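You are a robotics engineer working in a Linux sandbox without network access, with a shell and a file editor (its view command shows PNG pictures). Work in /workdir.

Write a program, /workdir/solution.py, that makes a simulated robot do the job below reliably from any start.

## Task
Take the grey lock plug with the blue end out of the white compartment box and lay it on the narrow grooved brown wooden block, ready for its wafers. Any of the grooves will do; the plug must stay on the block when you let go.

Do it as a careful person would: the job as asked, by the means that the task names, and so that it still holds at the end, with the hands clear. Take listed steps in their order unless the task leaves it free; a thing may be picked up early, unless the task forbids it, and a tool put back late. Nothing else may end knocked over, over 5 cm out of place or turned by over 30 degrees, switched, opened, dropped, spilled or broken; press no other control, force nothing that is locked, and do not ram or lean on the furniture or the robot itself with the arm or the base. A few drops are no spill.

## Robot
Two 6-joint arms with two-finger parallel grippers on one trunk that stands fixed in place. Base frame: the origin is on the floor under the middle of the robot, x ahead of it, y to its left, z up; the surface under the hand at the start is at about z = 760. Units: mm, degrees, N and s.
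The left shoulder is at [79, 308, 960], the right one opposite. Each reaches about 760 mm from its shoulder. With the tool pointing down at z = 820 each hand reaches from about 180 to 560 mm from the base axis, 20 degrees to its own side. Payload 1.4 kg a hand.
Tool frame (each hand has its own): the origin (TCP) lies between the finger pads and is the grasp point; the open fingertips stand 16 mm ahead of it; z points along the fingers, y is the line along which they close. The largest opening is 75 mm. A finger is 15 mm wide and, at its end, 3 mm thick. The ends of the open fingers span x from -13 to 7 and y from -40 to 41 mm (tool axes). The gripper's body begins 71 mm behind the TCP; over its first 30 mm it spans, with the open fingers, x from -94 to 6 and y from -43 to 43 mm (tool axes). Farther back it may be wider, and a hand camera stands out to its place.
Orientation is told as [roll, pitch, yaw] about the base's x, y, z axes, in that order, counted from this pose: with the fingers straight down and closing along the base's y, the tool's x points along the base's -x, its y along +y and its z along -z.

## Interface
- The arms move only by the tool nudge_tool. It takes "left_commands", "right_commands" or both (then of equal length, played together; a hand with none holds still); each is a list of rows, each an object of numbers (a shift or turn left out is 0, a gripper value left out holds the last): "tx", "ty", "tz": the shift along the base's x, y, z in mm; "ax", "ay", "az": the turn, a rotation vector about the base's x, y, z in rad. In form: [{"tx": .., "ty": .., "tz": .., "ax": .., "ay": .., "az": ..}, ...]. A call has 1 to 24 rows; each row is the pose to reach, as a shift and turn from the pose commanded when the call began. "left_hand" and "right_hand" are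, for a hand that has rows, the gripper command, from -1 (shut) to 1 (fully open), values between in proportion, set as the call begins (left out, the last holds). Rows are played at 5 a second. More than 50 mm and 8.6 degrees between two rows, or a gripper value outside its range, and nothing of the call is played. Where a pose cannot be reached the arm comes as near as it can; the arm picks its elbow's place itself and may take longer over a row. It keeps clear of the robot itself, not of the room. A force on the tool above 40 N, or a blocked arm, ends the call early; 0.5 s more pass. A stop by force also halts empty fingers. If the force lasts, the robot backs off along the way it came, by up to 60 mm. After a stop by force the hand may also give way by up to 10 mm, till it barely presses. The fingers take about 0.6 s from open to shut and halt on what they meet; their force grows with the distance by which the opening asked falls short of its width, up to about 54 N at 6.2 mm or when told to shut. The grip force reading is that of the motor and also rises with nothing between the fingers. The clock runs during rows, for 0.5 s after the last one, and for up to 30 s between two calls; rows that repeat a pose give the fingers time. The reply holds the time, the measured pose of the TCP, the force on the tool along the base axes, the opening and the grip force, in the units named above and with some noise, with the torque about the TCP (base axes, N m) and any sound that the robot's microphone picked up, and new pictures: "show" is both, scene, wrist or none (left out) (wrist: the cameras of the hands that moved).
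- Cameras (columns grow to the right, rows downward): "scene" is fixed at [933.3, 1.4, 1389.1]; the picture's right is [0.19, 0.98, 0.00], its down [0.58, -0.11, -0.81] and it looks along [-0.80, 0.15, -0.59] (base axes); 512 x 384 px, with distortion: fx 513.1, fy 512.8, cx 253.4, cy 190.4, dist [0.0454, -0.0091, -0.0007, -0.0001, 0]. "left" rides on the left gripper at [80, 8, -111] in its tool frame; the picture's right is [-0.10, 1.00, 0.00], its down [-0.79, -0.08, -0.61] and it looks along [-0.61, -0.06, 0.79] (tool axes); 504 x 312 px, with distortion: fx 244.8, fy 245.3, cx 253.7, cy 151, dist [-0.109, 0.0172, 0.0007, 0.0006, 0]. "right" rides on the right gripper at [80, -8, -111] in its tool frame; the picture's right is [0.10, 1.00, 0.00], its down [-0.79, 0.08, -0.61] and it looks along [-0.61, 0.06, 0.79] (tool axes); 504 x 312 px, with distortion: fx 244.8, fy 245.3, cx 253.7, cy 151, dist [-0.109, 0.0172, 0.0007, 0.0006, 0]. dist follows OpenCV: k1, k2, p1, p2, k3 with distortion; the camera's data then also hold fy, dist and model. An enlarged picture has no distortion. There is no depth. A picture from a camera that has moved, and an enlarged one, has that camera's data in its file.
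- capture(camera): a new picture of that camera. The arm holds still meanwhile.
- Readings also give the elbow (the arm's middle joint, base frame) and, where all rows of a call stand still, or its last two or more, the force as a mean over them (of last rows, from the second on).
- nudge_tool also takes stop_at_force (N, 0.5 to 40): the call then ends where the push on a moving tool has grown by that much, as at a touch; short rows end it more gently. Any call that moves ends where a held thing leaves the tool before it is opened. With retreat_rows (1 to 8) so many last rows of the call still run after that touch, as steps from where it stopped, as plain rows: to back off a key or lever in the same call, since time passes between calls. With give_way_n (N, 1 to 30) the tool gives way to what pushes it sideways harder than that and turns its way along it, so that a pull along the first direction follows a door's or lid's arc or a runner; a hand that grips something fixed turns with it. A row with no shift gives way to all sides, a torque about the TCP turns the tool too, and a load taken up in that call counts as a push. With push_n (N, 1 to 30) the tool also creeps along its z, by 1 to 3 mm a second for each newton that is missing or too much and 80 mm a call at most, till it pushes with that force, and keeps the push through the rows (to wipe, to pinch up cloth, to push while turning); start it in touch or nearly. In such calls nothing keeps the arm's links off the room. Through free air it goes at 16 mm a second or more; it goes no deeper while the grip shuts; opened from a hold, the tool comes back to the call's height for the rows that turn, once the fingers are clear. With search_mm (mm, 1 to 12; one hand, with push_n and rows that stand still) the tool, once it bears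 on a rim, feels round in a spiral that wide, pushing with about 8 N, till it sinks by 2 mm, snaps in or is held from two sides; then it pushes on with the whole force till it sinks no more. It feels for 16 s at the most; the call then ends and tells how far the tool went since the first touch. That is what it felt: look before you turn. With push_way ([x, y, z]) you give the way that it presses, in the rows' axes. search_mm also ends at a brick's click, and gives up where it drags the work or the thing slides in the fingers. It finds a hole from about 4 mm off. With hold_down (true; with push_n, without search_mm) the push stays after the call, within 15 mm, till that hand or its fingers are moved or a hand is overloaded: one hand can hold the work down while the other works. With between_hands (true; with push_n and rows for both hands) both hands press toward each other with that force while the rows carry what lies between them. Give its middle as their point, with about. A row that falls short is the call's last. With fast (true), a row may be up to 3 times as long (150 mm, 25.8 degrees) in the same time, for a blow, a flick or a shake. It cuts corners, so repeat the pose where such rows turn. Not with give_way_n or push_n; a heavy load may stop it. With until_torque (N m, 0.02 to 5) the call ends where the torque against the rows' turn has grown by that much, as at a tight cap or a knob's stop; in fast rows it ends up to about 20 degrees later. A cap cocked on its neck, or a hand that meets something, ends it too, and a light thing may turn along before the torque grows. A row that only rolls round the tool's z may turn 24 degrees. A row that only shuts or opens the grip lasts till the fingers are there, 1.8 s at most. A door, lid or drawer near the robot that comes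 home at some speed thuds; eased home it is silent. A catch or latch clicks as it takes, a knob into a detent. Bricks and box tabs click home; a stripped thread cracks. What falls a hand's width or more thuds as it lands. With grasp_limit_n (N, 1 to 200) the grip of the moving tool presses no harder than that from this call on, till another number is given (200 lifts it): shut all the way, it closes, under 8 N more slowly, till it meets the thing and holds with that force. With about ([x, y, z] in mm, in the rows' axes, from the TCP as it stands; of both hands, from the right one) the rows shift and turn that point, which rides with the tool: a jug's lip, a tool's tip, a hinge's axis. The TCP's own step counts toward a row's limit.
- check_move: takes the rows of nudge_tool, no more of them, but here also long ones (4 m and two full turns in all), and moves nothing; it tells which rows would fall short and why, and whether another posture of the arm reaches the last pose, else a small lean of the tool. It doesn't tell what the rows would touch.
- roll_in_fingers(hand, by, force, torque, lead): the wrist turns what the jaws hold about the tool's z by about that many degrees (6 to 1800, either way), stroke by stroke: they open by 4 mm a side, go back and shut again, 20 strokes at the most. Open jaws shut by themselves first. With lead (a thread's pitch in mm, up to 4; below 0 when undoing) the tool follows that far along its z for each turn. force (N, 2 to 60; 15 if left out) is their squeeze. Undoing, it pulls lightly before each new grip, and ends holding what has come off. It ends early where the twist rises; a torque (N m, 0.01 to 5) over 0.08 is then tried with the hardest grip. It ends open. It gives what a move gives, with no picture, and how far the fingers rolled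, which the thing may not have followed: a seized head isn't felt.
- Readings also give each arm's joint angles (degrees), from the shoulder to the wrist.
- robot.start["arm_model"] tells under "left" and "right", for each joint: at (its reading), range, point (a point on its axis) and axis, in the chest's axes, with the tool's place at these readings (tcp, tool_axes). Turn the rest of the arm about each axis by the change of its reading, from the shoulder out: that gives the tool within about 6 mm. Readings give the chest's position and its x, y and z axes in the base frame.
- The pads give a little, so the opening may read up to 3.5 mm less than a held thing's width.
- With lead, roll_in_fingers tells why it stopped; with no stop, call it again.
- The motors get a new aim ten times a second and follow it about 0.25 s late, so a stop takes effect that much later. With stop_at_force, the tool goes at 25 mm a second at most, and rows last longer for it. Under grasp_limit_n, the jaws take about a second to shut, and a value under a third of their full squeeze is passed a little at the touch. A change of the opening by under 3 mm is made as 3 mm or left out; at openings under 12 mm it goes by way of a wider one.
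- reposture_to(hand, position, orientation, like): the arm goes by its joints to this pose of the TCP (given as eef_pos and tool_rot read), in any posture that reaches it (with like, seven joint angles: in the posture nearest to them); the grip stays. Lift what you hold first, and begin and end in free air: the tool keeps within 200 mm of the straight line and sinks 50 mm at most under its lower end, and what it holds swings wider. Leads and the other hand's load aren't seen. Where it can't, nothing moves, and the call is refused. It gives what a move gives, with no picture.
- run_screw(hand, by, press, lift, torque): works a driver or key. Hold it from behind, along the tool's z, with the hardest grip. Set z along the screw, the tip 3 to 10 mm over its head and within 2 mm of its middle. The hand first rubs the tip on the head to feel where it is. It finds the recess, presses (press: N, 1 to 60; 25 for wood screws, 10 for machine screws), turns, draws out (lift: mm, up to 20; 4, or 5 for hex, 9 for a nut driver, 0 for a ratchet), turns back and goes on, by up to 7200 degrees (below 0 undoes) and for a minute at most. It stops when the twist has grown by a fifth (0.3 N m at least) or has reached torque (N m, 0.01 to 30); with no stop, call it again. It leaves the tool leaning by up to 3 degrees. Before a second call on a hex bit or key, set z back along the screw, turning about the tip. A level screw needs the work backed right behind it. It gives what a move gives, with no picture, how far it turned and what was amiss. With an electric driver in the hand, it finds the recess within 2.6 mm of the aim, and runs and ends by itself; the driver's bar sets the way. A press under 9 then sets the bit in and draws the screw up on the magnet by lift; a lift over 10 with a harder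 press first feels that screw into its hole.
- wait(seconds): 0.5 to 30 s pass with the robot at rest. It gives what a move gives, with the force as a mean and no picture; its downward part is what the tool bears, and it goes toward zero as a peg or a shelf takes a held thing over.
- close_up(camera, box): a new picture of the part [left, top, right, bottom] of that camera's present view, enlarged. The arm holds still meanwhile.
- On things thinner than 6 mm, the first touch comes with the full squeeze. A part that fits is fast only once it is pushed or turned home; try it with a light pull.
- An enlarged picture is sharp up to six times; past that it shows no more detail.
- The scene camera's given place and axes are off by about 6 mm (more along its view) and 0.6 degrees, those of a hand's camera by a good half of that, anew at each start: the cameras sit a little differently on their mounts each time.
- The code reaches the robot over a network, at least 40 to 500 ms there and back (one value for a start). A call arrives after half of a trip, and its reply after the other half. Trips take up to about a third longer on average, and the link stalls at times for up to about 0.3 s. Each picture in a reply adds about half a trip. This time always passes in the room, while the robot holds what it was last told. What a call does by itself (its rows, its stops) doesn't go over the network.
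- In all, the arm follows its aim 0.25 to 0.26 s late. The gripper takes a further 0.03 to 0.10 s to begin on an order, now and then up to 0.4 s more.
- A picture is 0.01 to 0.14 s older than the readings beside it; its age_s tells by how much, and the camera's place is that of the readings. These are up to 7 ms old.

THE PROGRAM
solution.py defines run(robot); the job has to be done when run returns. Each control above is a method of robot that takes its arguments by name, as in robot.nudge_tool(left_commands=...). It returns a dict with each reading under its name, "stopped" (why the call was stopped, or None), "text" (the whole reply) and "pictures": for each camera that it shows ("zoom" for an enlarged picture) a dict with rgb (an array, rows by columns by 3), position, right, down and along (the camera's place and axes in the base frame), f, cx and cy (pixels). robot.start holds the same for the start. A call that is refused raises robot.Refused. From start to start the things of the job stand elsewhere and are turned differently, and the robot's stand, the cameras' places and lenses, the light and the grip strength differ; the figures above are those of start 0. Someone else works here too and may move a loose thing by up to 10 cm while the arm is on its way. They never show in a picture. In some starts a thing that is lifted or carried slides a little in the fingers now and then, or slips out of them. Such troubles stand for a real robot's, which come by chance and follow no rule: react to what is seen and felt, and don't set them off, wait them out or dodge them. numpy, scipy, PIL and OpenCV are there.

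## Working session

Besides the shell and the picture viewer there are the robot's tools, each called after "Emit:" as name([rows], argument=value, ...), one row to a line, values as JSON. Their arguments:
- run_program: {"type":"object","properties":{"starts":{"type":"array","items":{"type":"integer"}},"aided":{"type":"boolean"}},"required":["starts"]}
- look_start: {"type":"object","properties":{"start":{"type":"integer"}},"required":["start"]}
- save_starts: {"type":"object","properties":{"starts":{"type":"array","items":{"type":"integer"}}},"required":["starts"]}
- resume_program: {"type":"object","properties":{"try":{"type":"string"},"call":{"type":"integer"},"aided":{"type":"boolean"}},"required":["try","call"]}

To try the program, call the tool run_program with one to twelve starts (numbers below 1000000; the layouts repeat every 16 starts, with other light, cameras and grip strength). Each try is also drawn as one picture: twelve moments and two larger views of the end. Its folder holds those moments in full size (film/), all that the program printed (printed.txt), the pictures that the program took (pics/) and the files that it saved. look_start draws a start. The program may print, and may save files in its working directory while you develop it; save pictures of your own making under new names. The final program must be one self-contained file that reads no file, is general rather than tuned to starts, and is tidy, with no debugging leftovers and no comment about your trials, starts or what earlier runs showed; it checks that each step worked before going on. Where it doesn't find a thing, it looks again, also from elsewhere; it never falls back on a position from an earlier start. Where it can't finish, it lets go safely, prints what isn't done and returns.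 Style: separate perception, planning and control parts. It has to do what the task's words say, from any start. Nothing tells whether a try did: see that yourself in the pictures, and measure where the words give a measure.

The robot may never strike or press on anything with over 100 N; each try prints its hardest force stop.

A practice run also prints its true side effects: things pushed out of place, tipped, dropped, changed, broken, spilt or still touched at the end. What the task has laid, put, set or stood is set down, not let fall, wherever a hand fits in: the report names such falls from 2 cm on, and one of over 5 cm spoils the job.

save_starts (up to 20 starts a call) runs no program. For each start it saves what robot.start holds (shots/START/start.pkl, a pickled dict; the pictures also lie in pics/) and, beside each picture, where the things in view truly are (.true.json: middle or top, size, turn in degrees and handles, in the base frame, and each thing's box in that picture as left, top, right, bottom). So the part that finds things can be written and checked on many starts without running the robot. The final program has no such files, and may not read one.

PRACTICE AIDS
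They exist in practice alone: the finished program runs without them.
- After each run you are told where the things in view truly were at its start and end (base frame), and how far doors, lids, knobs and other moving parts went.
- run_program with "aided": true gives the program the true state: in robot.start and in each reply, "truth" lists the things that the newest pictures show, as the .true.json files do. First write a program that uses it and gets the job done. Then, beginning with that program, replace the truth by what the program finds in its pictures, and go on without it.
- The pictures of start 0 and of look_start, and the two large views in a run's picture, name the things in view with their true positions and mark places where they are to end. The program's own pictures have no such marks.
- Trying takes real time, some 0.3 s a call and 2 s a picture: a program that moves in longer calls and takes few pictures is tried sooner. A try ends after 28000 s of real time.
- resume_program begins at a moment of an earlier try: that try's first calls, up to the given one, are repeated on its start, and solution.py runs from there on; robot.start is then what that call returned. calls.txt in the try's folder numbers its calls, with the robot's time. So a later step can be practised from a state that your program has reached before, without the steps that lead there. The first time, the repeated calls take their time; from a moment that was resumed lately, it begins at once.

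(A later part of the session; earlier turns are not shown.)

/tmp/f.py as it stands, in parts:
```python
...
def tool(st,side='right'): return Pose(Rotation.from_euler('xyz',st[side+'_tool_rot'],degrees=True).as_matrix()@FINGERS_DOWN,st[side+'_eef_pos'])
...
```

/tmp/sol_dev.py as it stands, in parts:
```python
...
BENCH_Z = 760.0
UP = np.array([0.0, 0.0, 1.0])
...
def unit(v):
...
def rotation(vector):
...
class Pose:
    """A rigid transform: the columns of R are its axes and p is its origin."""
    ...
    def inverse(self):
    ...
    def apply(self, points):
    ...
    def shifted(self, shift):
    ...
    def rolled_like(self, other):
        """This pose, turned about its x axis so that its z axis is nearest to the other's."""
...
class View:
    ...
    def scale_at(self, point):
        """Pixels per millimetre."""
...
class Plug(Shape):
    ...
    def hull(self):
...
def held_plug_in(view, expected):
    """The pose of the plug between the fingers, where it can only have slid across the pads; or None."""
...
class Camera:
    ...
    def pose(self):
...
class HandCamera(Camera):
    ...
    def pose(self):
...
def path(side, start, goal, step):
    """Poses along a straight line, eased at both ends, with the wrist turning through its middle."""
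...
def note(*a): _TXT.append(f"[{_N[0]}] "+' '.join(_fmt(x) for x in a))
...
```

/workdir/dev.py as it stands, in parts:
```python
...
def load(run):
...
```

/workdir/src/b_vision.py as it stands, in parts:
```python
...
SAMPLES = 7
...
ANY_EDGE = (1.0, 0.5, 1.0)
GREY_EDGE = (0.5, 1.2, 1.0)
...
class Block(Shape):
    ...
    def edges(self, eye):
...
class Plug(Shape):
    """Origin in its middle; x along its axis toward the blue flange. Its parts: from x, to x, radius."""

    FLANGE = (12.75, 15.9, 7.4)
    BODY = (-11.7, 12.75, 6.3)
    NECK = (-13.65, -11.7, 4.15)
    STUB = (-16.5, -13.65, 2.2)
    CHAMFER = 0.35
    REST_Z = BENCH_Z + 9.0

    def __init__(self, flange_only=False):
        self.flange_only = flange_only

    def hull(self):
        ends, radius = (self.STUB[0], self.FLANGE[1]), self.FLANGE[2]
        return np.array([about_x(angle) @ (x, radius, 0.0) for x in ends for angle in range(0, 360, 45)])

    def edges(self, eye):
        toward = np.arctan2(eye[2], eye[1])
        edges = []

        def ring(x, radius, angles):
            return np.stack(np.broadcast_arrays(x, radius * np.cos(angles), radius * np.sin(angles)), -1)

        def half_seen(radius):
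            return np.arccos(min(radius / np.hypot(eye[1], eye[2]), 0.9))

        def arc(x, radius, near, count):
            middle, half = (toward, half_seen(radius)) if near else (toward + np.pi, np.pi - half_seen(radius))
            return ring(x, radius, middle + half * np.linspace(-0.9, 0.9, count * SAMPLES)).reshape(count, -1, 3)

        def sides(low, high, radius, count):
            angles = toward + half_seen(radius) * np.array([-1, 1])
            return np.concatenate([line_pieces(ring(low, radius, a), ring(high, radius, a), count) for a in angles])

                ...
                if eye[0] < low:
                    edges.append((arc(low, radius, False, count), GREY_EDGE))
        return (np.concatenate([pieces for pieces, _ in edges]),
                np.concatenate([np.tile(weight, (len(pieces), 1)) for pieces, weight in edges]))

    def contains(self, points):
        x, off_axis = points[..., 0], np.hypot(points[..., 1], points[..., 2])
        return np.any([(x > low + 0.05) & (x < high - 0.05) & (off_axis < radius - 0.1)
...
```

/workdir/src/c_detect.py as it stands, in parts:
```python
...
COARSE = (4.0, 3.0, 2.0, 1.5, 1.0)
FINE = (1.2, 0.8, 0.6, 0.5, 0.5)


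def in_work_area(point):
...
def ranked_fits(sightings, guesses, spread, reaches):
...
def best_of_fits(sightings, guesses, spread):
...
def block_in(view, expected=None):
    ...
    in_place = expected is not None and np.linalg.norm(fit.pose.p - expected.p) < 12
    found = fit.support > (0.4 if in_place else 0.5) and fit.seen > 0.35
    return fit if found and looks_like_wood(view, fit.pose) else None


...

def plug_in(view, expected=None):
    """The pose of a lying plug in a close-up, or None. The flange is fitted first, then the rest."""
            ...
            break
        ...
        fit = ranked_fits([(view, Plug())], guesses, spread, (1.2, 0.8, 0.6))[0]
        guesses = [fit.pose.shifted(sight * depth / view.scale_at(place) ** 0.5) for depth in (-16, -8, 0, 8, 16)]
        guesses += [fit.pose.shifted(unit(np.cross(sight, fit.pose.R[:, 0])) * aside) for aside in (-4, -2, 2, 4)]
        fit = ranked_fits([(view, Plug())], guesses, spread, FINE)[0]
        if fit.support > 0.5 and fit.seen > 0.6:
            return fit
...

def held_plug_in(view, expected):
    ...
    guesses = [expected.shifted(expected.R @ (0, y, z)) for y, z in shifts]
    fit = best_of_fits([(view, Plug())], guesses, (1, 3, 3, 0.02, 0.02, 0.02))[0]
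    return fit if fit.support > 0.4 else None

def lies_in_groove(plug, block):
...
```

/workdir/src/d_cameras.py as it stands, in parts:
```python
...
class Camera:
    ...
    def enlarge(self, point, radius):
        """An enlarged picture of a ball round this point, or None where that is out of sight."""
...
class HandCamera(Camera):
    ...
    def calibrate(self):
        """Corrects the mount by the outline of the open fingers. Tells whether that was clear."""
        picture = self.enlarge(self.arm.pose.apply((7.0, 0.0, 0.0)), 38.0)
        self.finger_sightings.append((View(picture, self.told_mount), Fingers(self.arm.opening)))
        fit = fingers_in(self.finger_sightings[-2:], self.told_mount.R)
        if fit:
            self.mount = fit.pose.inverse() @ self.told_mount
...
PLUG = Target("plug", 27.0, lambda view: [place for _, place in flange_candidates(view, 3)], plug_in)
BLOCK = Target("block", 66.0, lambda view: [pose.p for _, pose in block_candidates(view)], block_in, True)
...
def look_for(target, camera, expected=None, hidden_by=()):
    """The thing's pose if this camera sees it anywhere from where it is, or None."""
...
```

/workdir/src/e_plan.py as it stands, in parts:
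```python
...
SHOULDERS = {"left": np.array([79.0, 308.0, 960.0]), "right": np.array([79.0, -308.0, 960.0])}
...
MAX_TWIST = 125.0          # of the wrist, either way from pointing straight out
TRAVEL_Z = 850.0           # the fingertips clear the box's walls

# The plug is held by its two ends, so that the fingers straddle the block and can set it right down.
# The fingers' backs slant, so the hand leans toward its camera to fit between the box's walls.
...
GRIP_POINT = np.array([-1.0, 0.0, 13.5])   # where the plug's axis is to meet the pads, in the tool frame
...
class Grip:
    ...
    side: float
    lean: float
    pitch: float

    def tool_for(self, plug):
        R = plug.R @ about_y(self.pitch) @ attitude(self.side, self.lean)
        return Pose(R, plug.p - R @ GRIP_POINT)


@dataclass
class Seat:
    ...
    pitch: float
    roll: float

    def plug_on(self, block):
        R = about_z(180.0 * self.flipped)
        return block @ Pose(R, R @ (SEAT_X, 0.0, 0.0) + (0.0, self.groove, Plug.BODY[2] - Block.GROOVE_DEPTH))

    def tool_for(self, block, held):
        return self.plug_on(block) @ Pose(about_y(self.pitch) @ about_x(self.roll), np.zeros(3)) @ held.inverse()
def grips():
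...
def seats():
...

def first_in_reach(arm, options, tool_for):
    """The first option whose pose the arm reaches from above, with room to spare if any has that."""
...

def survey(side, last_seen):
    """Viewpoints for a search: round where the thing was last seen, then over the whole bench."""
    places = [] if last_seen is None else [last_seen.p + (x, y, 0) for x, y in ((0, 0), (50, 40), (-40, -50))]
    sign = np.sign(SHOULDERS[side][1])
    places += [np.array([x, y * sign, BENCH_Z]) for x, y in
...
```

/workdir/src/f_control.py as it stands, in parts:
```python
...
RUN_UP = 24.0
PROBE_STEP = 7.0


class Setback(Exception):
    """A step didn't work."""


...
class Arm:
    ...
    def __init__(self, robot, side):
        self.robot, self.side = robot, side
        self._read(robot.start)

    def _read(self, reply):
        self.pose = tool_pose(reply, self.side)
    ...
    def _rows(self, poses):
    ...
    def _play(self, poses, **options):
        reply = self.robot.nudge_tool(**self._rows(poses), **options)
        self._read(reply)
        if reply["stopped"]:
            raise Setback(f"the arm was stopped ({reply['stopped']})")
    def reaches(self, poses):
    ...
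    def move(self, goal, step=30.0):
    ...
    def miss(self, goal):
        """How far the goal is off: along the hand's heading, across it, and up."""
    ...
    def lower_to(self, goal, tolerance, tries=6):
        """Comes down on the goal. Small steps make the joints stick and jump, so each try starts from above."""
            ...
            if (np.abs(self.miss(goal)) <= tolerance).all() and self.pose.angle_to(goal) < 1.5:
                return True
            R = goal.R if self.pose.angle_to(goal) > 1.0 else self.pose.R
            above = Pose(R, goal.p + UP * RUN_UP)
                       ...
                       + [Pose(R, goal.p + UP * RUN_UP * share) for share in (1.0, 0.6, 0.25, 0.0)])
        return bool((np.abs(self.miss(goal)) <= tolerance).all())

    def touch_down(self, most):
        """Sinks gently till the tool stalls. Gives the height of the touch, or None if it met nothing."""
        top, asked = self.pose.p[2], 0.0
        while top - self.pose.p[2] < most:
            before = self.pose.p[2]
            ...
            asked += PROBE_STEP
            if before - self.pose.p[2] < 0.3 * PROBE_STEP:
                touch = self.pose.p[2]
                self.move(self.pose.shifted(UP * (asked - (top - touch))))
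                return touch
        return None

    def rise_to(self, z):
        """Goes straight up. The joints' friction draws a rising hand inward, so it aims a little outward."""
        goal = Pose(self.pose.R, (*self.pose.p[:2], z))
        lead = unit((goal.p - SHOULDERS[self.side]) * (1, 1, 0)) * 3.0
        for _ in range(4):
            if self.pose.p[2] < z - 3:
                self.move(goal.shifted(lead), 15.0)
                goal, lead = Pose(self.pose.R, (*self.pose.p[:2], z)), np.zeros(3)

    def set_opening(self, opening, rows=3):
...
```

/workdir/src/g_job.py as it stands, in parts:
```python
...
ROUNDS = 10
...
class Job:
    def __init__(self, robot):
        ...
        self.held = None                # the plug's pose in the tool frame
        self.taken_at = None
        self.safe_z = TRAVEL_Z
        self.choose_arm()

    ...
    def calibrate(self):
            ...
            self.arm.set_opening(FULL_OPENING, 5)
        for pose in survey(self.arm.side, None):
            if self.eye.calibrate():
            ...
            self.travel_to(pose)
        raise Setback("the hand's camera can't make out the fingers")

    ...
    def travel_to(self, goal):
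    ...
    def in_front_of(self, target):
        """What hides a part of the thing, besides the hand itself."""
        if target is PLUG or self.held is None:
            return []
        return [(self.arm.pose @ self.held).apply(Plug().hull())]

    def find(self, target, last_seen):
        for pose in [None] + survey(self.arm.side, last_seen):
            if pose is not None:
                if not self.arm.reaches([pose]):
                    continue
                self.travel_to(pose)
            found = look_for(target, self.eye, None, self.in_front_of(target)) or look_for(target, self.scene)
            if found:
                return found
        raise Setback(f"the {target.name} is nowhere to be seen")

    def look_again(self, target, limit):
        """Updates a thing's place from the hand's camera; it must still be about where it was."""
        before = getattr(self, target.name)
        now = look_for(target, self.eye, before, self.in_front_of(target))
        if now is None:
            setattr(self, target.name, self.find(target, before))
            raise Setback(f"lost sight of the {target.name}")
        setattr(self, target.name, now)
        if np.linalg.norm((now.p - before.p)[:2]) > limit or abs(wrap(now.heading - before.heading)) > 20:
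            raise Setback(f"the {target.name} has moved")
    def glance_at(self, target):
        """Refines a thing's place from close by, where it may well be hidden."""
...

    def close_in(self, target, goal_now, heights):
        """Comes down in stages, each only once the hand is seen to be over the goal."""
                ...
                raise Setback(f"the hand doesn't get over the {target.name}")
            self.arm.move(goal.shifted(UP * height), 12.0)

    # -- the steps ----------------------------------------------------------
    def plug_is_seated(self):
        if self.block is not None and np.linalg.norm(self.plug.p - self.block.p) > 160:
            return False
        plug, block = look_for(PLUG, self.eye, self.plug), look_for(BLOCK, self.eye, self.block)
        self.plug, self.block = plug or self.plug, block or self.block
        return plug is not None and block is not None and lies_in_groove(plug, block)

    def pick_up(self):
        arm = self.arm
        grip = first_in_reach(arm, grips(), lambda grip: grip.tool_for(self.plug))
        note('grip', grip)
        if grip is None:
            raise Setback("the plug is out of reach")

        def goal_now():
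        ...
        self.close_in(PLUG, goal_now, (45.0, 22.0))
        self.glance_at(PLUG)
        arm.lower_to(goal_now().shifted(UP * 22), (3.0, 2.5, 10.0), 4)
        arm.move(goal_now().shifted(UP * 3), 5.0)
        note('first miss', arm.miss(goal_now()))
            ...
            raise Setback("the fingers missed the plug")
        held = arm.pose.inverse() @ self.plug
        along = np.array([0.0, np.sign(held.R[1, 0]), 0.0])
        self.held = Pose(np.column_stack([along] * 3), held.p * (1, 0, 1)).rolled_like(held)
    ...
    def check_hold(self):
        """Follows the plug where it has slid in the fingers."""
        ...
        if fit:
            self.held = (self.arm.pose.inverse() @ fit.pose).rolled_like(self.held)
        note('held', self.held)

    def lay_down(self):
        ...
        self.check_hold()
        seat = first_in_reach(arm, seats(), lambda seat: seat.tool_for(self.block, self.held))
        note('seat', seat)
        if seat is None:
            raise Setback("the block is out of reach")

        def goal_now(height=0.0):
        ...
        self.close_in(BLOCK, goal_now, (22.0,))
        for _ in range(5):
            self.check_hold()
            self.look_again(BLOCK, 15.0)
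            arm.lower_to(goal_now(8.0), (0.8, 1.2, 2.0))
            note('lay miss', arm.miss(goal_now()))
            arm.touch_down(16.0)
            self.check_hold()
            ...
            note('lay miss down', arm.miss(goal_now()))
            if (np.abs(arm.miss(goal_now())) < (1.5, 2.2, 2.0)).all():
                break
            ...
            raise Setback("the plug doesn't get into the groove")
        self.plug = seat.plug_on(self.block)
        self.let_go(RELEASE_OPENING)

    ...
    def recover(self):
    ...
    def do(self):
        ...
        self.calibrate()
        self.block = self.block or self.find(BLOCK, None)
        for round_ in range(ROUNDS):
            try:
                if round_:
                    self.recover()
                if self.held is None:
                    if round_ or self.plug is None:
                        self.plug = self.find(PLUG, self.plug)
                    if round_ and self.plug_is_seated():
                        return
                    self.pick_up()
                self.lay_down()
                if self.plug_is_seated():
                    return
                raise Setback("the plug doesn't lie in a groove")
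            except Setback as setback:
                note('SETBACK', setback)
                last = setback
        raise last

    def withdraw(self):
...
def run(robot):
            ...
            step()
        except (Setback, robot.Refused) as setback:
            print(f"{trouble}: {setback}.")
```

View /tmp/m.png

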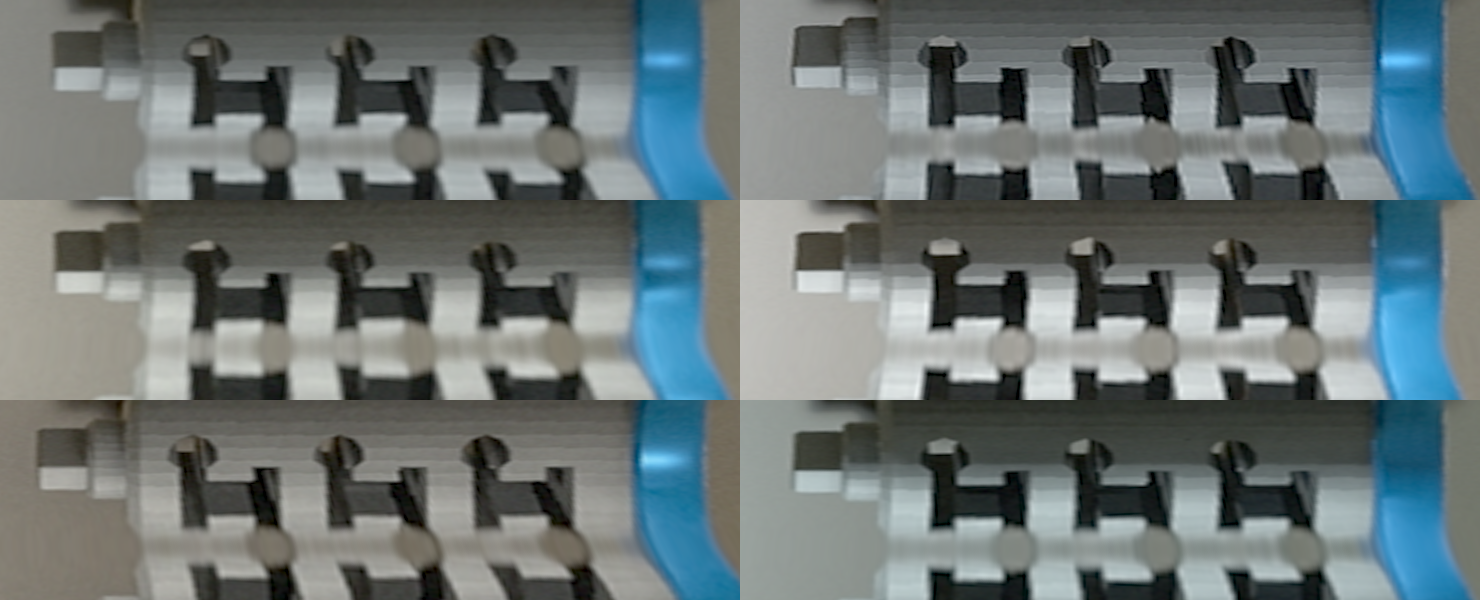

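```bash
cd /workdir && cp -r src src_v16 && python - <<'E'
import re
p='src/b_vision.py'; s=open(p).read()
s=s.replace('''    CHAMFER = 0.35
    REST_Z = BENCH_Z + 9.0

    def __init__(self, flange_only=False):
        self.flange_only = flange_only
''','''    CHAMFER = 0.35
    SLOT_EDGES = (-9.35, -4.72, -2.15, 2.5, 5.05, 9.68)
    REST_Z = BENCH_Z + 9.0

    def __init__(self, flange_only=False, slots_at=None):
        """slots_at: by how many degrees the wafer slots are rolled off the top; None leaves them out."""
        self.flange_only, self.slots_at = flange_only, slots_at
''')
s=s.replace('''                    edges.append((arc(low, radius, False, count), GREY_EDGE))
''','''                    edges.append((arc(low, radius, False, count), GREY_EDGE))
        if self.slots_at is not None:
            angles = np.radians(90 + self.slots_at + np.linspace(-33, 33, 2 * SAMPLES)).reshape(2, SAMPLES)
            angles += np.pi * (np.cos(angles.mean() - toward) < 0)
            edges += [(ring(x, self.BODY[2], angles), ANY_EDGE) for x in self.SLOT_EDGES]
''')
open(p,'w').write(s)
p='src/c_detect.py'; s=open(p).read()
s=s.replace('''def plug_in(view, expected=None):''','''def best_plug_fit(view, guesses, spread):
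    """The wafer slots settle the plug's size in the picture, and so its distance. It may lie rolled."""
    fits = [ranked_fits([(view, Plug(slots_at=roll))], guesses, spread, FINE)[0] for roll in (0, 60, -60)]
    return max(fits, key=lambda fit: fit.merit)


def plug_in(view, expected=None):''')
s=s.replace('''        fit = ranked_fits([(view, Plug())], guesses, spread, FINE)[0]
        if fit.support''','''        fit = best_plug_fit(view, guesses, spread)
        if fit.support''')
s=s.replace('''    fit = best_of_fits([(view, Plug())], guesses, (1, 3, 3, 0.02, 0.02, 0.02))[0]
''','''    spread = (1, 3, 3, 0.02, 0.02, 0.02)
    rough = ranked_fits([(view, Plug())], guesses, spread, COARSE)
    fit = best_plug_fit(view, [expected] + [fit.pose for fit in rough[:3]], spread)
''')
open(p,'w').write(s)
E
cat > /tmp/p4.py <<'E'
exec(open('/workdir/dev.py').read())
import time
from multiprocessing import Pool
cv2.setNumThreads(1)
V=[]
for r in sys.argv[1:]:
  for d in sorted(glob.glob(f'runs/{r}*')):
    if os.path.exists(d+'/log.pkl'): V+=[(f'{d[5:]}:{n}',k,v,a[0] if a else None,f) for n,k,v,a,f in load(d[5:]) if k in('plug','held_plug_in') and n<130]
def work(i):
    t=time.process_time(); return (plug_in if V[i][1]=='plug' else held_plug_in)(V[i][2],V[i][3]),time.process_time()-t
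with Pool(2) as p: R=p.map(work,range(len(V)))
print(np.mean([r[1] for r in R]),len(R))
last=None
for (n,k,v,e,f0),(f,_) in zip(V,R):
    if n.split(':')[0]!=last: last=n.split(':')[0]; print('\n'+last,end=' ')
    if k=='plug': print(f"{n.split(':')[1]}:", f"{f0.pose.p[2]:.1f}" if f0 else None,'>',f"{f.pose.p[2]:.1f}({f.support:.2f})" if f else None,end=' | ')
    else:
        print(f"h{n.split(':')[1]}:",f"{(f.pose.p-f0.pose.p)[2]:+.1f}({f.support:.2f})" if f and f0 else (f,f0),end=' | ')
E
python /tmp/p4.py 015 016
```

```text
0.1976057644160584 137

015_start19 2: 760.6 > 762.9(0.75) | 11: 770.2 > 770.5(0.77) | 13: 771.2 > 771.4(0.77) | 15: 771.2 > 771.3(0.76) | 17: 770.8 > 771.0(0.75) | h29: -0.4(0.66) | h33: +0.0(0.71) | h38: +1.2(0.69) | h44: -0.1(0.59) | 49: 778.9 > 766.1(0.66) | 
015_start24 2: 769.4 > 770.7(0.78) | 11: 770.8 > 771.1(0.77) | 13: 772.2 > 772.1(0.75) | 15: 772.4 > 772.2(0.74) | 17: 771.8 > 771.9(0.72) | h29: +1.9(0.68) | h32: +0.5(0.67) | h37: -0.2(0.66) | h44: -0.3(0.64) | h50: -0.0(0.66) | h53: -0.3(0.65) | h59: -0.2(0.64) | h62: -0.4(0.66) | h67: -0.4(0.65) | h74: -0.4(0.63) | h99: -0.7(0.65) | h102: -0.4(0.67) | h107: -0.3(0.65) | h113: -0.2(0.60) | 118: 766.2 > 777.7(0.66) | 122: 764.0 > 763.7(0.63) | 123: 764.0 > 763.7(0.62) | 128: 774.5 > 776.3(0.71) | 
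016_start17 2: 764.7 > 764.0(0.72) | 3: 762.6 > 762.8(0.71) | 12: 768.3 > 768.6(0.75) | 14: 769.8 > 769.6(0.74) | 16: 768.3 > 768.2(0.74) | 18: 767.6 > 767.5(0.75) | 20: 767.7 > 767.6(0.75) | 22: 767.8 > 767.7(0.73) | h29: +2.2(0.66) | h32: +0.1(0.66) | h37: -0.0(0.68) | h45: +0.0(0.66) | 50: 777.3 > 777.0(0.71) | 
016_start24 2: 769.5 > 770.7(0.78) | 3: 769.6 > 771.0(0.78) | 12: 770.8 > 771.3(0.76) | 14: 771.9 > 771.9(0.76) | 16: 772.2 > 772.1(0.75) | 18: 771.9 > 771.9(0.72) | h28: +2.1(0.67) | h31: +1.2(0.68) | h36: +1.0(0.69) | h43: +1.3(0.71) | h47: +1.5(0.76) | h55: +0.7(0.73) | h59: +1.9(0.70) | h67: +1.4(0.68) | 72: 766.2 > 777.8(0.70) | 73: 766.3 > 766.6(0.62) | 77: 765.2 > 765.0(0.62) | 78: 765.4 > 765.4(0.61) | 79: 765.5 > 765.5(0.62) | 84: 764.3 > 774.3(0.64) | 86: 764.7 > 764.6(0.62) | 88: 766.9 > 767.3(0.63) | h96: +2.1(0.56) | h99: +2.2(0.73) | h104: +2.6(0.74) | h111: +1.3(0.73) | h115: +1.7(0.75) | h125: +3.5(0.73) | h129: +2.0(0.70) | 
016_start28 2: 747.4 > 749.0(0.74) | 3: 746.6 > 748.4(0.74) | 12: 752.5 > 752.6(0.56) | 13: 758.6 > 758.7(0.60) | 15: 768.2 > 770.6(0.75) | 17: 770.4 > 770.4(0.75) | 19: 770.0 > 770.0(0.74) | h28: +1.8(0.70) | h31: -0.1(0.66) | h36: -0.5(0.65) | h48: -0.2(0.65) | 
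016_start29 2: 768.8 > 770.9(0.71) | 11: 770.0 > 770.1(0.78) | 13: 770.7 > 771.0(0.76) | 15: 770.9 > 770.9(0.76) | 17: 770.2 > 770.1(0.75) | h27: +1.7(0.70) | h31: -0.9(0.70) | h36: -0.8(0.72) | h43: -0.5(0.77) | h47: -0.6(0.75) | h54: -0.6(0.69) | 59: 779.6 > 779.5(0.71) | 
016_start30 2: 759.3 > 761.7(0.74) | 3: 759.4 > 761.0(0.74) | 12: 769.6 > 770.2(0.71) | 13: 772.5 > 772.9(0.77) | 15: 772.6 > 773.9(0.76) | 17: 769.8 > 772.0(0.77) | 19: 771.1 > 772.9(0.77) | 21: 773.2 > 773.4(0.74) | h31: +1.8(0.68) | h34: +0.4(0.69) | h39: -0.3(0.68) | h49: +0.1(0.74) | h52: +0.2(0.72) | h62: +0.3(0.72) | h65: +0.2(0.69) | h75: +0.1(0.71) | h78: +0.2(0.70) | h88: +0.2(0.72) | h91: +0.5(0.69) | h101: -0.0(0.69) | h104: +0.4(0.69) | h108: +0.2(0.71) | h111: +0.2(0.71) | h117: +0.1(0.64) | 122: 775.4 > 784.0(0.67) | 126: 774.5 > 774.4(0.63) | 127: 774.3 > 774.5(0.63) | 128: 774.2 > 770.8(0.62) | 
016_start31 2: 760.2 > 762.6(0.79) | 3: 763.6 > 763.6(0.79) | 11: 765.6 > 768.3(0.75) | 13: 768.3 > 768.5(0.76) | 15: 768.2 > 768.1(0.75) | 17: 766.0 > 768.0(0.72) | h25: -0.1(0.62) | h28: +1.4(0.67) | h33: +1.3(0.68) | h40: +0.3(0.66) | 45: 776.7 > 776.7(0.73) | 
```

```bash
cd /workdir && python - <<'E'
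p='src/c_detect.py'; s=open(p).read()
s=s.replace('''        guesses = [fit.pose.shifted(sight * depth / view.scale_at(place) ** 0.5) for depth in (-16, -8, 0, 8, 16)]
''','''        guesses = [fit.pose.shifted(sight * depth) for depth in range(-24, 17, 4)]
''')
open(p,'w').write(s)
E
python /tmp/p4.py 015 016 | sed 's/h[0-9]*: [^|]*| //g'
```

```text
0.25113160698540143 137

015_start19 2: 760.6 > 763.0(0.75) | 11: 770.2 > 770.5(0.77) | 13: 771.2 > 771.4(0.77) | 15: 771.2 > 771.3(0.76) | 17: 770.8 > 771.0(0.75) | 49: 778.9 > 779.1(0.69) | 
015_start24 2: 769.4 > 770.4(0.78) | 11: 770.8 > 771.1(0.77) | 13: 772.2 > 772.1(0.75) | 15: 772.4 > 772.3(0.74) | 17: 771.8 > 771.9(0.72) | 118: 766.2 > 779.1(0.68) | 122: 764.0 > 777.5(0.67) | 123: 764.0 > 777.6(0.67) | 128: 774.5 > 777.0(0.72) | 
016_start17 2: 764.7 > 763.9(0.72) | 3: 762.6 > 762.6(0.71) | 12: 768.3 > 768.5(0.75) | 14: 769.8 > 769.6(0.74) | 16: 768.3 > 768.2(0.74) | 18: 767.6 > 767.6(0.75) | 20: 767.7 > 767.6(0.75) | 22: 767.8 > 767.7(0.73) | 50: 777.3 > 777.0(0.71) | 
016_start24 2: 769.5 > 771.0(0.78) | 3: 769.6 > 771.2(0.78) | 12: 770.8 > 771.3(0.76) | 14: 771.9 > 771.9(0.76) | 16: 772.2 > 772.1(0.75) | 18: 771.9 > 771.8(0.73) | 72: 766.2 > 777.9(0.71) | 73: 766.3 > 778.1(0.70) | 77: 765.2 > 778.0(0.68) | 78: 765.4 > 778.1(0.68) | 79: 765.5 > 778.0(0.68) | 84: 764.3 > 777.5(0.70) | 86: 764.7 > 777.0(0.67) | 88: 766.9 > 777.2(0.70) | 
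016_start28 2: 747.4 > 749.0(0.74) | 3: 746.6 > 748.5(0.74) | 12: 752.5 > 769.6(0.77) | 13: 758.6 > 769.6(0.77) | 15: 768.2 > 770.6(0.75) | 17: 770.4 > 770.4(0.75) | 19: 770.0 > 770.0(0.75) | 
016_start29 2: 768.8 > 770.9(0.71) | 11: 770.0 > 770.1(0.78) | 13: 770.7 > 771.0(0.76) | 15: 770.9 > 770.9(0.76) | 17: 770.2 > 770.1(0.75) | 59: 779.6 > 779.4(0.71) | 
016_start30 2: 759.3 > 762.3(0.74) | 3: 759.4 > 762.0(0.74) | 12: 769.6 > 772.9(0.78) | 13: 772.5 > 772.9(0.77) | 15: 772.6 > 774.0(0.76) | 17: 769.8 > 772.0(0.77) | 19: 771.1 > 772.9(0.77) | 21: 773.2 > 773.4(0.74) | 122: 775.4 > 784.0(0.67) | 126: 774.5 > 784.0(0.70) | 127: 774.3 > 783.9(0.73) | 128: 774.2 > 784.0(0.69) | 
016_start31 2: 760.2 > 761.5(0.79) | 3: 763.6 > 763.6(0.79) | 11: 765.6 > 768.1(0.75) | 13: 768.3 > 768.5(0.76) | 15: 768.2 > 768.2(0.75) | 17: 766.0 > 768.0(0.72) | 45: 776.7 > 776.7(0.73) | 
```

```bash
cd /workdir && cat > /tmp/h1.py <<'E'
exec(open('/workdir/dev.py').read())
for r in sys.argv[1:]:
  for d in sorted(glob.glob(f'runs/{r}*')):
    L=load(d[5:]); T={n:Pose(a[0],a[1]) for n,k,v,a,f in L if k=='view'}
    out=[]
    for n,k,v,a,f in L:
        if k=='held_plug_in' and n<90:
            g=held_plug_in(v,a[0]); p=(T[n].inverse()@g.pose).p
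            out.append(f'{p[0]:.1f},{p[1]:.1f},{p[2]:.1f}')
    print(d[5:],' '.join(out[:9]))
E
python /tmp/h1.py 015 016
```

```text
015_start19 -1.2,0.4,15.4 0.7,-0.1,12.7 0.6,-0.1,12.7 0.2,0.0,13.6
015_start24 0.5,0.0,13.4 0.2,-0.2,12.8 -0.5,-0.1,14.0 0.1,-0.2,13.4 -0.3,-0.1,13.7 -0.6,-0.2,14.0 -0.6,-0.0,14.0 -0.5,-0.1,13.9 -0.7,-0.1,14.2
016_start17 -2.4,0.0,14.9 -2.6,-0.0,15.5 -2.6,-0.0,15.5 -2.2,0.0,14.9
016_start24 -0.4,0.0,13.4 -1.1,0.2,14.5 -1.0,0.2,14.4 -0.2,0.1,13.4 -0.3,0.0,13.2 0.6,-0.0,12.6 -0.2,0.0,13.3 0.3,0.0,13.0
016_start28 -1.3,0.0,13.6 -1.6,0.0,14.0 -1.8,0.0,14.4 -1.4,0.0,13.9
016_start29 -0.7,0.1,13.8 -1.8,0.1,15.6 -1.7,0.0,15.5 -1.3,0.0,14.9 -1.6,0.0,15.2 -1.2,0.0,14.9
016_start30 -0.8,-0.0,12.6 -2.1,0.4,14.7 -1.5,-0.0,13.8 -0.8,0.0,12.7 -1.0,0.0,12.9 -0.8,0.0,12.7 -0.8,0.0,12.7 -1.1,-0.0,13.1 -0.8,0.0,12.7
016_start31 2.1,0.2,13.8 2.0,0.0,12.3 1.9,0.1,12.4 2.2,0.0,12.0
```

```bash
cd /workdir && python - <<'E'
def sub(p,*pairs):
    s=open(p).read()
    for a,b in pairs:
        assert s.count(a)==1,(p,a)
        s=s.replace(a,b)
    open(p,'w').write(s)
sub('src/c_detect.py',
('''    found = fit.support > (0.4 if in_place else 0.5) and fit.seen > 0.35
''','''    found = fit.support > (0.4 if in_place else 0.5) and fit.seen > 0.35 and fit.pose.R[2, 2] > UPRIGHT
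'''),
('''FINE = (1.2, 0.8, 0.6, 0.5, 0.5)
''','''FINE = (1.2, 0.8, 0.6, 0.5, 0.5)
UPRIGHT = np.cos(np.radians(16.0))
'''))
sub('src/d_cameras.py',
('''        picture = self.enlarge(self.arm.pose.apply((7.0, 0.0, 0.0)), 38.0)
''','''        picture = self.enlarge(self.arm.pose.apply((7.0, 0.0, 0.0)), 38.0)
        if picture is None:
            return False
'''))
sub('src/e_plan.py',
('''TRAVEL_Z = 850.0           # the fingertips clear the box's walls
''','''TRAVEL_Z = 850.0           # the fingertips clear the box's walls
TRUNK_X, TRUNK_Z = 160.0, 856.0   # the upper front edge of the beam that carries the arms
'''),
('''    lean: float
    pitch: float

''','''    lean: float
    pitch: float

    @property
    def way(self):
        return "grip", self.side

'''),
('''    roll: float

    def plug_on''','''    roll: float

    @property
    def way(self):
        return "seat", self.groove

    def plug_on'''),
('''def first_in_reach(''','''def trunk_hides_work(tool, lens):
    """Whether the trunk stands between the hand's camera, at lens in the tool frame, and what lies before the tips."""
    work, eye = tool.apply(GRIP_POINT) + 25.0 * unit(tool.R[:, 0] * (1, 1, 0)), tool.apply(lens)
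    return bool(work[0] + (eye[0] - work[0]) * (TRUNK_Z - work[2]) / (eye[2] - work[2]) < TRUNK_X + 5.0)


def first_in_reach('''),
('''def survey(side, last_seen):
    """Viewpoints for a search: round where the thing was last seen, then over the whole bench."""
    places = [] if last_seen is None else [last_seen.p + (x, y, 0) for x, y in ((0, 0), (50, 40), (-40, -50))]
''','''def survey(side, hints=()):
    """Viewpoints for a search: round the poses where the thing may be, then over the whole bench."""
    places = [hint.p + (x, y, 0) for x, y in ((0, 0), (50, 40), (-40, -50)) for hint in hints if hint is not None]
'''))
sub('src/f_control.py',
('''PROBE_STEP = 7.0
''','''PROBE_STEP = 7.0
BLOCKED_FORCE = 14.0
'''),
('''    """A step didn't work."""
''','''    """A step didn't work, but may next time."""


class DeadEnd(Exception):
    """The job can't go on."""
'''),
('''        self.robot, self.side = robot, side
        self._read(robot.start)
''','''        self.robot, self.side = robot, side
        self.sank = False
        self._read(robot.start)
'''),
('''        reply = self.robot.nudge_tool(**self._rows(poses), **options)
        self._read(reply)
''','''        height = self.pose.p[2]
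        reply = self.robot.nudge_tool(**self._rows(poses), **options)
        self._read(reply)
        if abs(self.pose.p[2] - height) > 2:
            self.sank = self.pose.p[2] < height
'''),
('''                return True
            R = goal.R''','''                return
            if self.force[2] > BLOCKED_FORCE:
                raise Setback("something is in the way of the hand")
            R = goal.R'''),
('''        return bool((np.abs(self.miss(goal)) <= tolerance).all())

''','''
'''),
('''    def touch_down(self, most):
        """Sinks gently till the tool stalls. Gives the height of the touch, or None if it met nothing."""
        top, asked = self.pose.p[2], 0.0
''','''    def touch_down(self, most, press_to=np.inf):
        """Sinks gently till the tool stalls, and gives that height, or None if it met nothing.

        Above the height press_to it presses a little harder before it takes a stall for the end.
        """
        top, asked, stalls = self.pose.p[2], 0.0, 0
'''),
('''            if before - self.pose.p[2] < 0.3 * PROBE_STEP:
                touch = self.pose.p[2]
                self.move(self.pose.shifted(UP * (asked - (top - touch))))
                return touch
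''','''            touch = self.pose.p[2]
            if before - touch < 0.3 * PROBE_STEP:
                stalls += 1
                if touch < press_to or stalls == 3:
                    self.move(self.pose.shifted(UP * (asked - (top - touch))))
                    return touch
'''),
('''        """Goes straight up. The joints' friction draws a rising hand inward, so it aims a little outward."""
        goal = Pose(self.pose.R, (*self.pose.p[:2], z))
        lead = unit((goal.p - SHOULDERS[self.side]) * (1, 1, 0)) * 3.0
        for _ in range(4):
            if self.pose.p[2] < z - 3:
                self.move(goal.shifted(lead), 15.0)
                goal, lead = Pose(self.pose.R, (*self.pose.p[:2], z)), np.zeros(3)
''','''        """Goes straight up. After sinking it first takes up the joints' friction, which would draw the hand in."""
        for _ in range(4):
            start, rise = self.pose, z - self.pose.p[2]
            if rise < 4:
                return
            if self.sank:
                outward = unit((start.p - SHOULDERS[self.side]) * (1, 1, 0))
                tilt = rotation(np.cross(outward, UP) * np.radians(1.8))
                start = Pose(tilt @ start.R, start.p + 7.0 * outward + 10.0 * UP)
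            self._play([start] + path(self.side, start, start.shifted(UP * rise), 15.0))
'''))
sub('src/g_job.py',
('''        self.taken_at = None
''','''        self.taken_at = None
        self.failed_ways = []
'''),
('survey(self.arm.side, None):','survey(self.arm.side):'),
('''        raise Setback("the hand's camera can't make out the fingers")''','''        raise DeadEnd("the hand's camera can't make out the fingers")'''),
('''    def find(self, target, last_seen):
        for pose in [None] + survey(self.arm.side, last_seen):
            if pose is not None:
                if not self.arm.reaches([pose]):
                    continue
                self.travel_to(pose)
            found = look_for(target, self.eye, None, self.in_front_of(target)) or look_for(target, self.scene)
            if found:
                return found
        raise Setback(f"the {target.name} is nowhere to be seen")
''','''    def sees(self, target):
        """Looks for a thing with the hand's camera, and notes its place if it is in view."""
        now = look_for(target, self.eye, getattr(self, target.name), self.in_front_of(target))
        if now is not None:
            setattr(self, target.name, now)
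        return now is not None

    def find(self, target):
        """Searches from here, then where the scene camera or memory suggests, then all over the bench."""
        if self.sees(target):
            return
        for _ in range(2):
            for pose in survey(self.arm.side, (look_for(target, self.scene), getattr(self, target.name))):
                if self.arm.reaches([pose]):
                    self.travel_to(pose)
                    if self.sees(target):
                        return
        raise DeadEnd(f"the {target.name} is nowhere to be seen")
'''),
('''        now = look_for(target, self.eye, before, self.in_front_of(target))
        if now is None:
            setattr(self, target.name, self.find(target, before))
            raise Setback(f"lost sight of the {target.name}")
        setattr(self, target.name, now)
''','''        if not self.sees(target):
            raise Setback(f"lost sight of the {target.name}")
        now = getattr(self, target.name)
'''),
('''    def close_in(self, target, goal_now, heights):''','''    def choose(self, target, options, tool_for):
        """The best way to come at a thing: in reach, not one that has failed, and with a free view."""
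        def drawbacks(option):
            return self.failed_ways.count(option.way), trunk_hides_work(tool_for(option), self.eye.mount.p)

        option = first_in_reach(self.arm, sorted(options, key=drawbacks), tool_for)
        note('grip ' if target is PLUG else 'seat ', option)
        if option is None:
            raise Setback(f"the {target.name} is out of reach")
        return option

    def close_in(self, target, goal_now, heights):'''),
('''            self.arm.move(goal.shifted(UP * height), 12.0)
''','''            if not self.arm.reaches([goal]):
                raise Setback(f"the {target.name} is out of reach")
            self.arm.move(goal.shifted(UP * height), 12.0)
'''),
('''        if self.block is not None and np.linalg.norm(self.plug.p - self.block.p) > 160:
            return False
        plug, block = look_for(PLUG, self.eye, self.plug), look_for(BLOCK, self.eye, self.block)
        self.plug, self.block = plug or self.plug, block or self.block
        return plug is not None and block is not None and lies_in_groove(plug, block)
''','''        """Tells from the plug's place as just seen, and from a fresh look at the block if that is near."""
        if np.linalg.norm(self.plug.p - self.block.p) < 160:
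            self.sees(BLOCK)
        return lies_in_groove(self.plug, self.block)
'''),
('''        if target is PLUG or self.held is None:
            return []
        return [(self.arm.pose @ self.held).apply(Plug().hull())]
''','''        plug = self.plug if self.held is None else self.arm.pose @ self.held
        return [] if target is PLUG or plug is None else [plug.apply(Plug().hull())]
'''),
('''        grip = first_in_reach(arm, grips(), lambda grip: grip.tool_for(self.plug))
        note('grip', grip)
        if grip is None:
            raise Setback("the plug is out of reach")
''','''        grip = self.choose(PLUG, grips(), lambda grip: grip.tool_for(self.plug))
'''),
('''        self.glance_at(PLUG)
''','''        self.glance_at(PLUG)
        self.failed_ways.append(grip.way)
'''),
('''        held = arm.pose.inverse() @ self.plug
''','''        self.failed_ways.pop()
        held = arm.pose.inverse() @ self.plug
'''),
('''        if fit:
            self.held = (self.arm.pose.inverse() @ fit.pose).rolled_like(self.held)
''','''        if fit:
            place = self.arm.pose.inverse().apply(fit.pose.p)
            has_slid = np.linalg.norm(place - self.held.p) > 2.5
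            self.held = Pose(self.held.R, place if has_slid else (place + self.held.p) / 2)
'''),
('''        seat = first_in_reach(arm, seats(), lambda seat: seat.tool_for(self.block, self.held))
        note('seat', seat)
        if seat is None:
            raise Setback("the block is out of reach")
''','''        seat = self.choose(BLOCK, seats(), lambda seat: seat.tool_for(self.block, self.held))
'''),
('''        for _ in range(5):
            self.check_hold()
            self.look_again(BLOCK, 15.0)
            arm.lower_to(goal_now(8.0), (0.8, 1.2, 2.0))''','''        self.failed_ways.append(seat.way)
        for _ in range(3):
            self.check_hold()
            self.look_again(BLOCK, 15.0)
            arm.lower_to(goal_now(8.0), (1.0, 1.3, 2.0))'''),
('arm.touch_down(16.0)','arm.touch_down(16.0, press_to=goal_now(1.5).p[2])'),
('< (1.5, 2.2, 2.0))','< (3.0, 3.0, 2.5))'),
('''        self.plug = seat.plug_on(self.block)
''','''        self.failed_ways.pop()
        self.plug = seat.plug_on(self.block)
'''),
('''        self.block = self.block or self.find(BLOCK, None)
        for round_ in range(ROUNDS):
            try:
                if round_:
                    self.recover()
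                if self.held is None:
                    if round_ or self.plug is None:
                        self.plug = self.find(PLUG, self.plug)
                    if round_ and self.plug_is_seated():
                        return
                    self.pick_up()
                self.lay_down()
                if self.plug_is_seated():
                    return
                raise Setback("the plug doesn't lie in a groove")
            except Setback as setback:
                note('SETBACK', setback)
                last = setback
        raise last
''','''        for target in (BLOCK, PLUG):
            if getattr(self, target.name) is None:
                self.find(target)
        setback = None
        for _ in range(ROUNDS):
            try:
                if setback is not None:
                    self.recover()
                    self.find(PLUG if self.held is None else BLOCK)
                    if self.held is None and self.plug_is_seated():
                        return
                if self.held is None:
                    self.pick_up()
                self.lay_down()
                if self.sees(PLUG) and self.plug_is_seated():
                    return
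                raise Setback("the plug doesn't lie in a groove")
            except Setback as trouble:
                note('SETBACK', trouble)
                setback = trouble
        raise DeadEnd(setback)
'''),
('except (Setback, robot.Refused) as setback:','except (Setback, DeadEnd, robot.Refused) as setback:'))
E
./build.sh; cat runs/01[3-6]_start*/log.txt | grep -o "F\[[^]]*\]" | tr -d 'F[],' | awk '{print int($3)}' | sort -n | uniq -c | tr '\n' ';'
```

```text
1268 solution.py
      5 -4;     50 -3;    164 -2;    128 -1;    254 0;    223 1;    172 2;     89 3;     36 4;     35 5;     36 6;     16 7;      7 8;      8 9;      2 10;      2 11;      1 12;      1 13;
```

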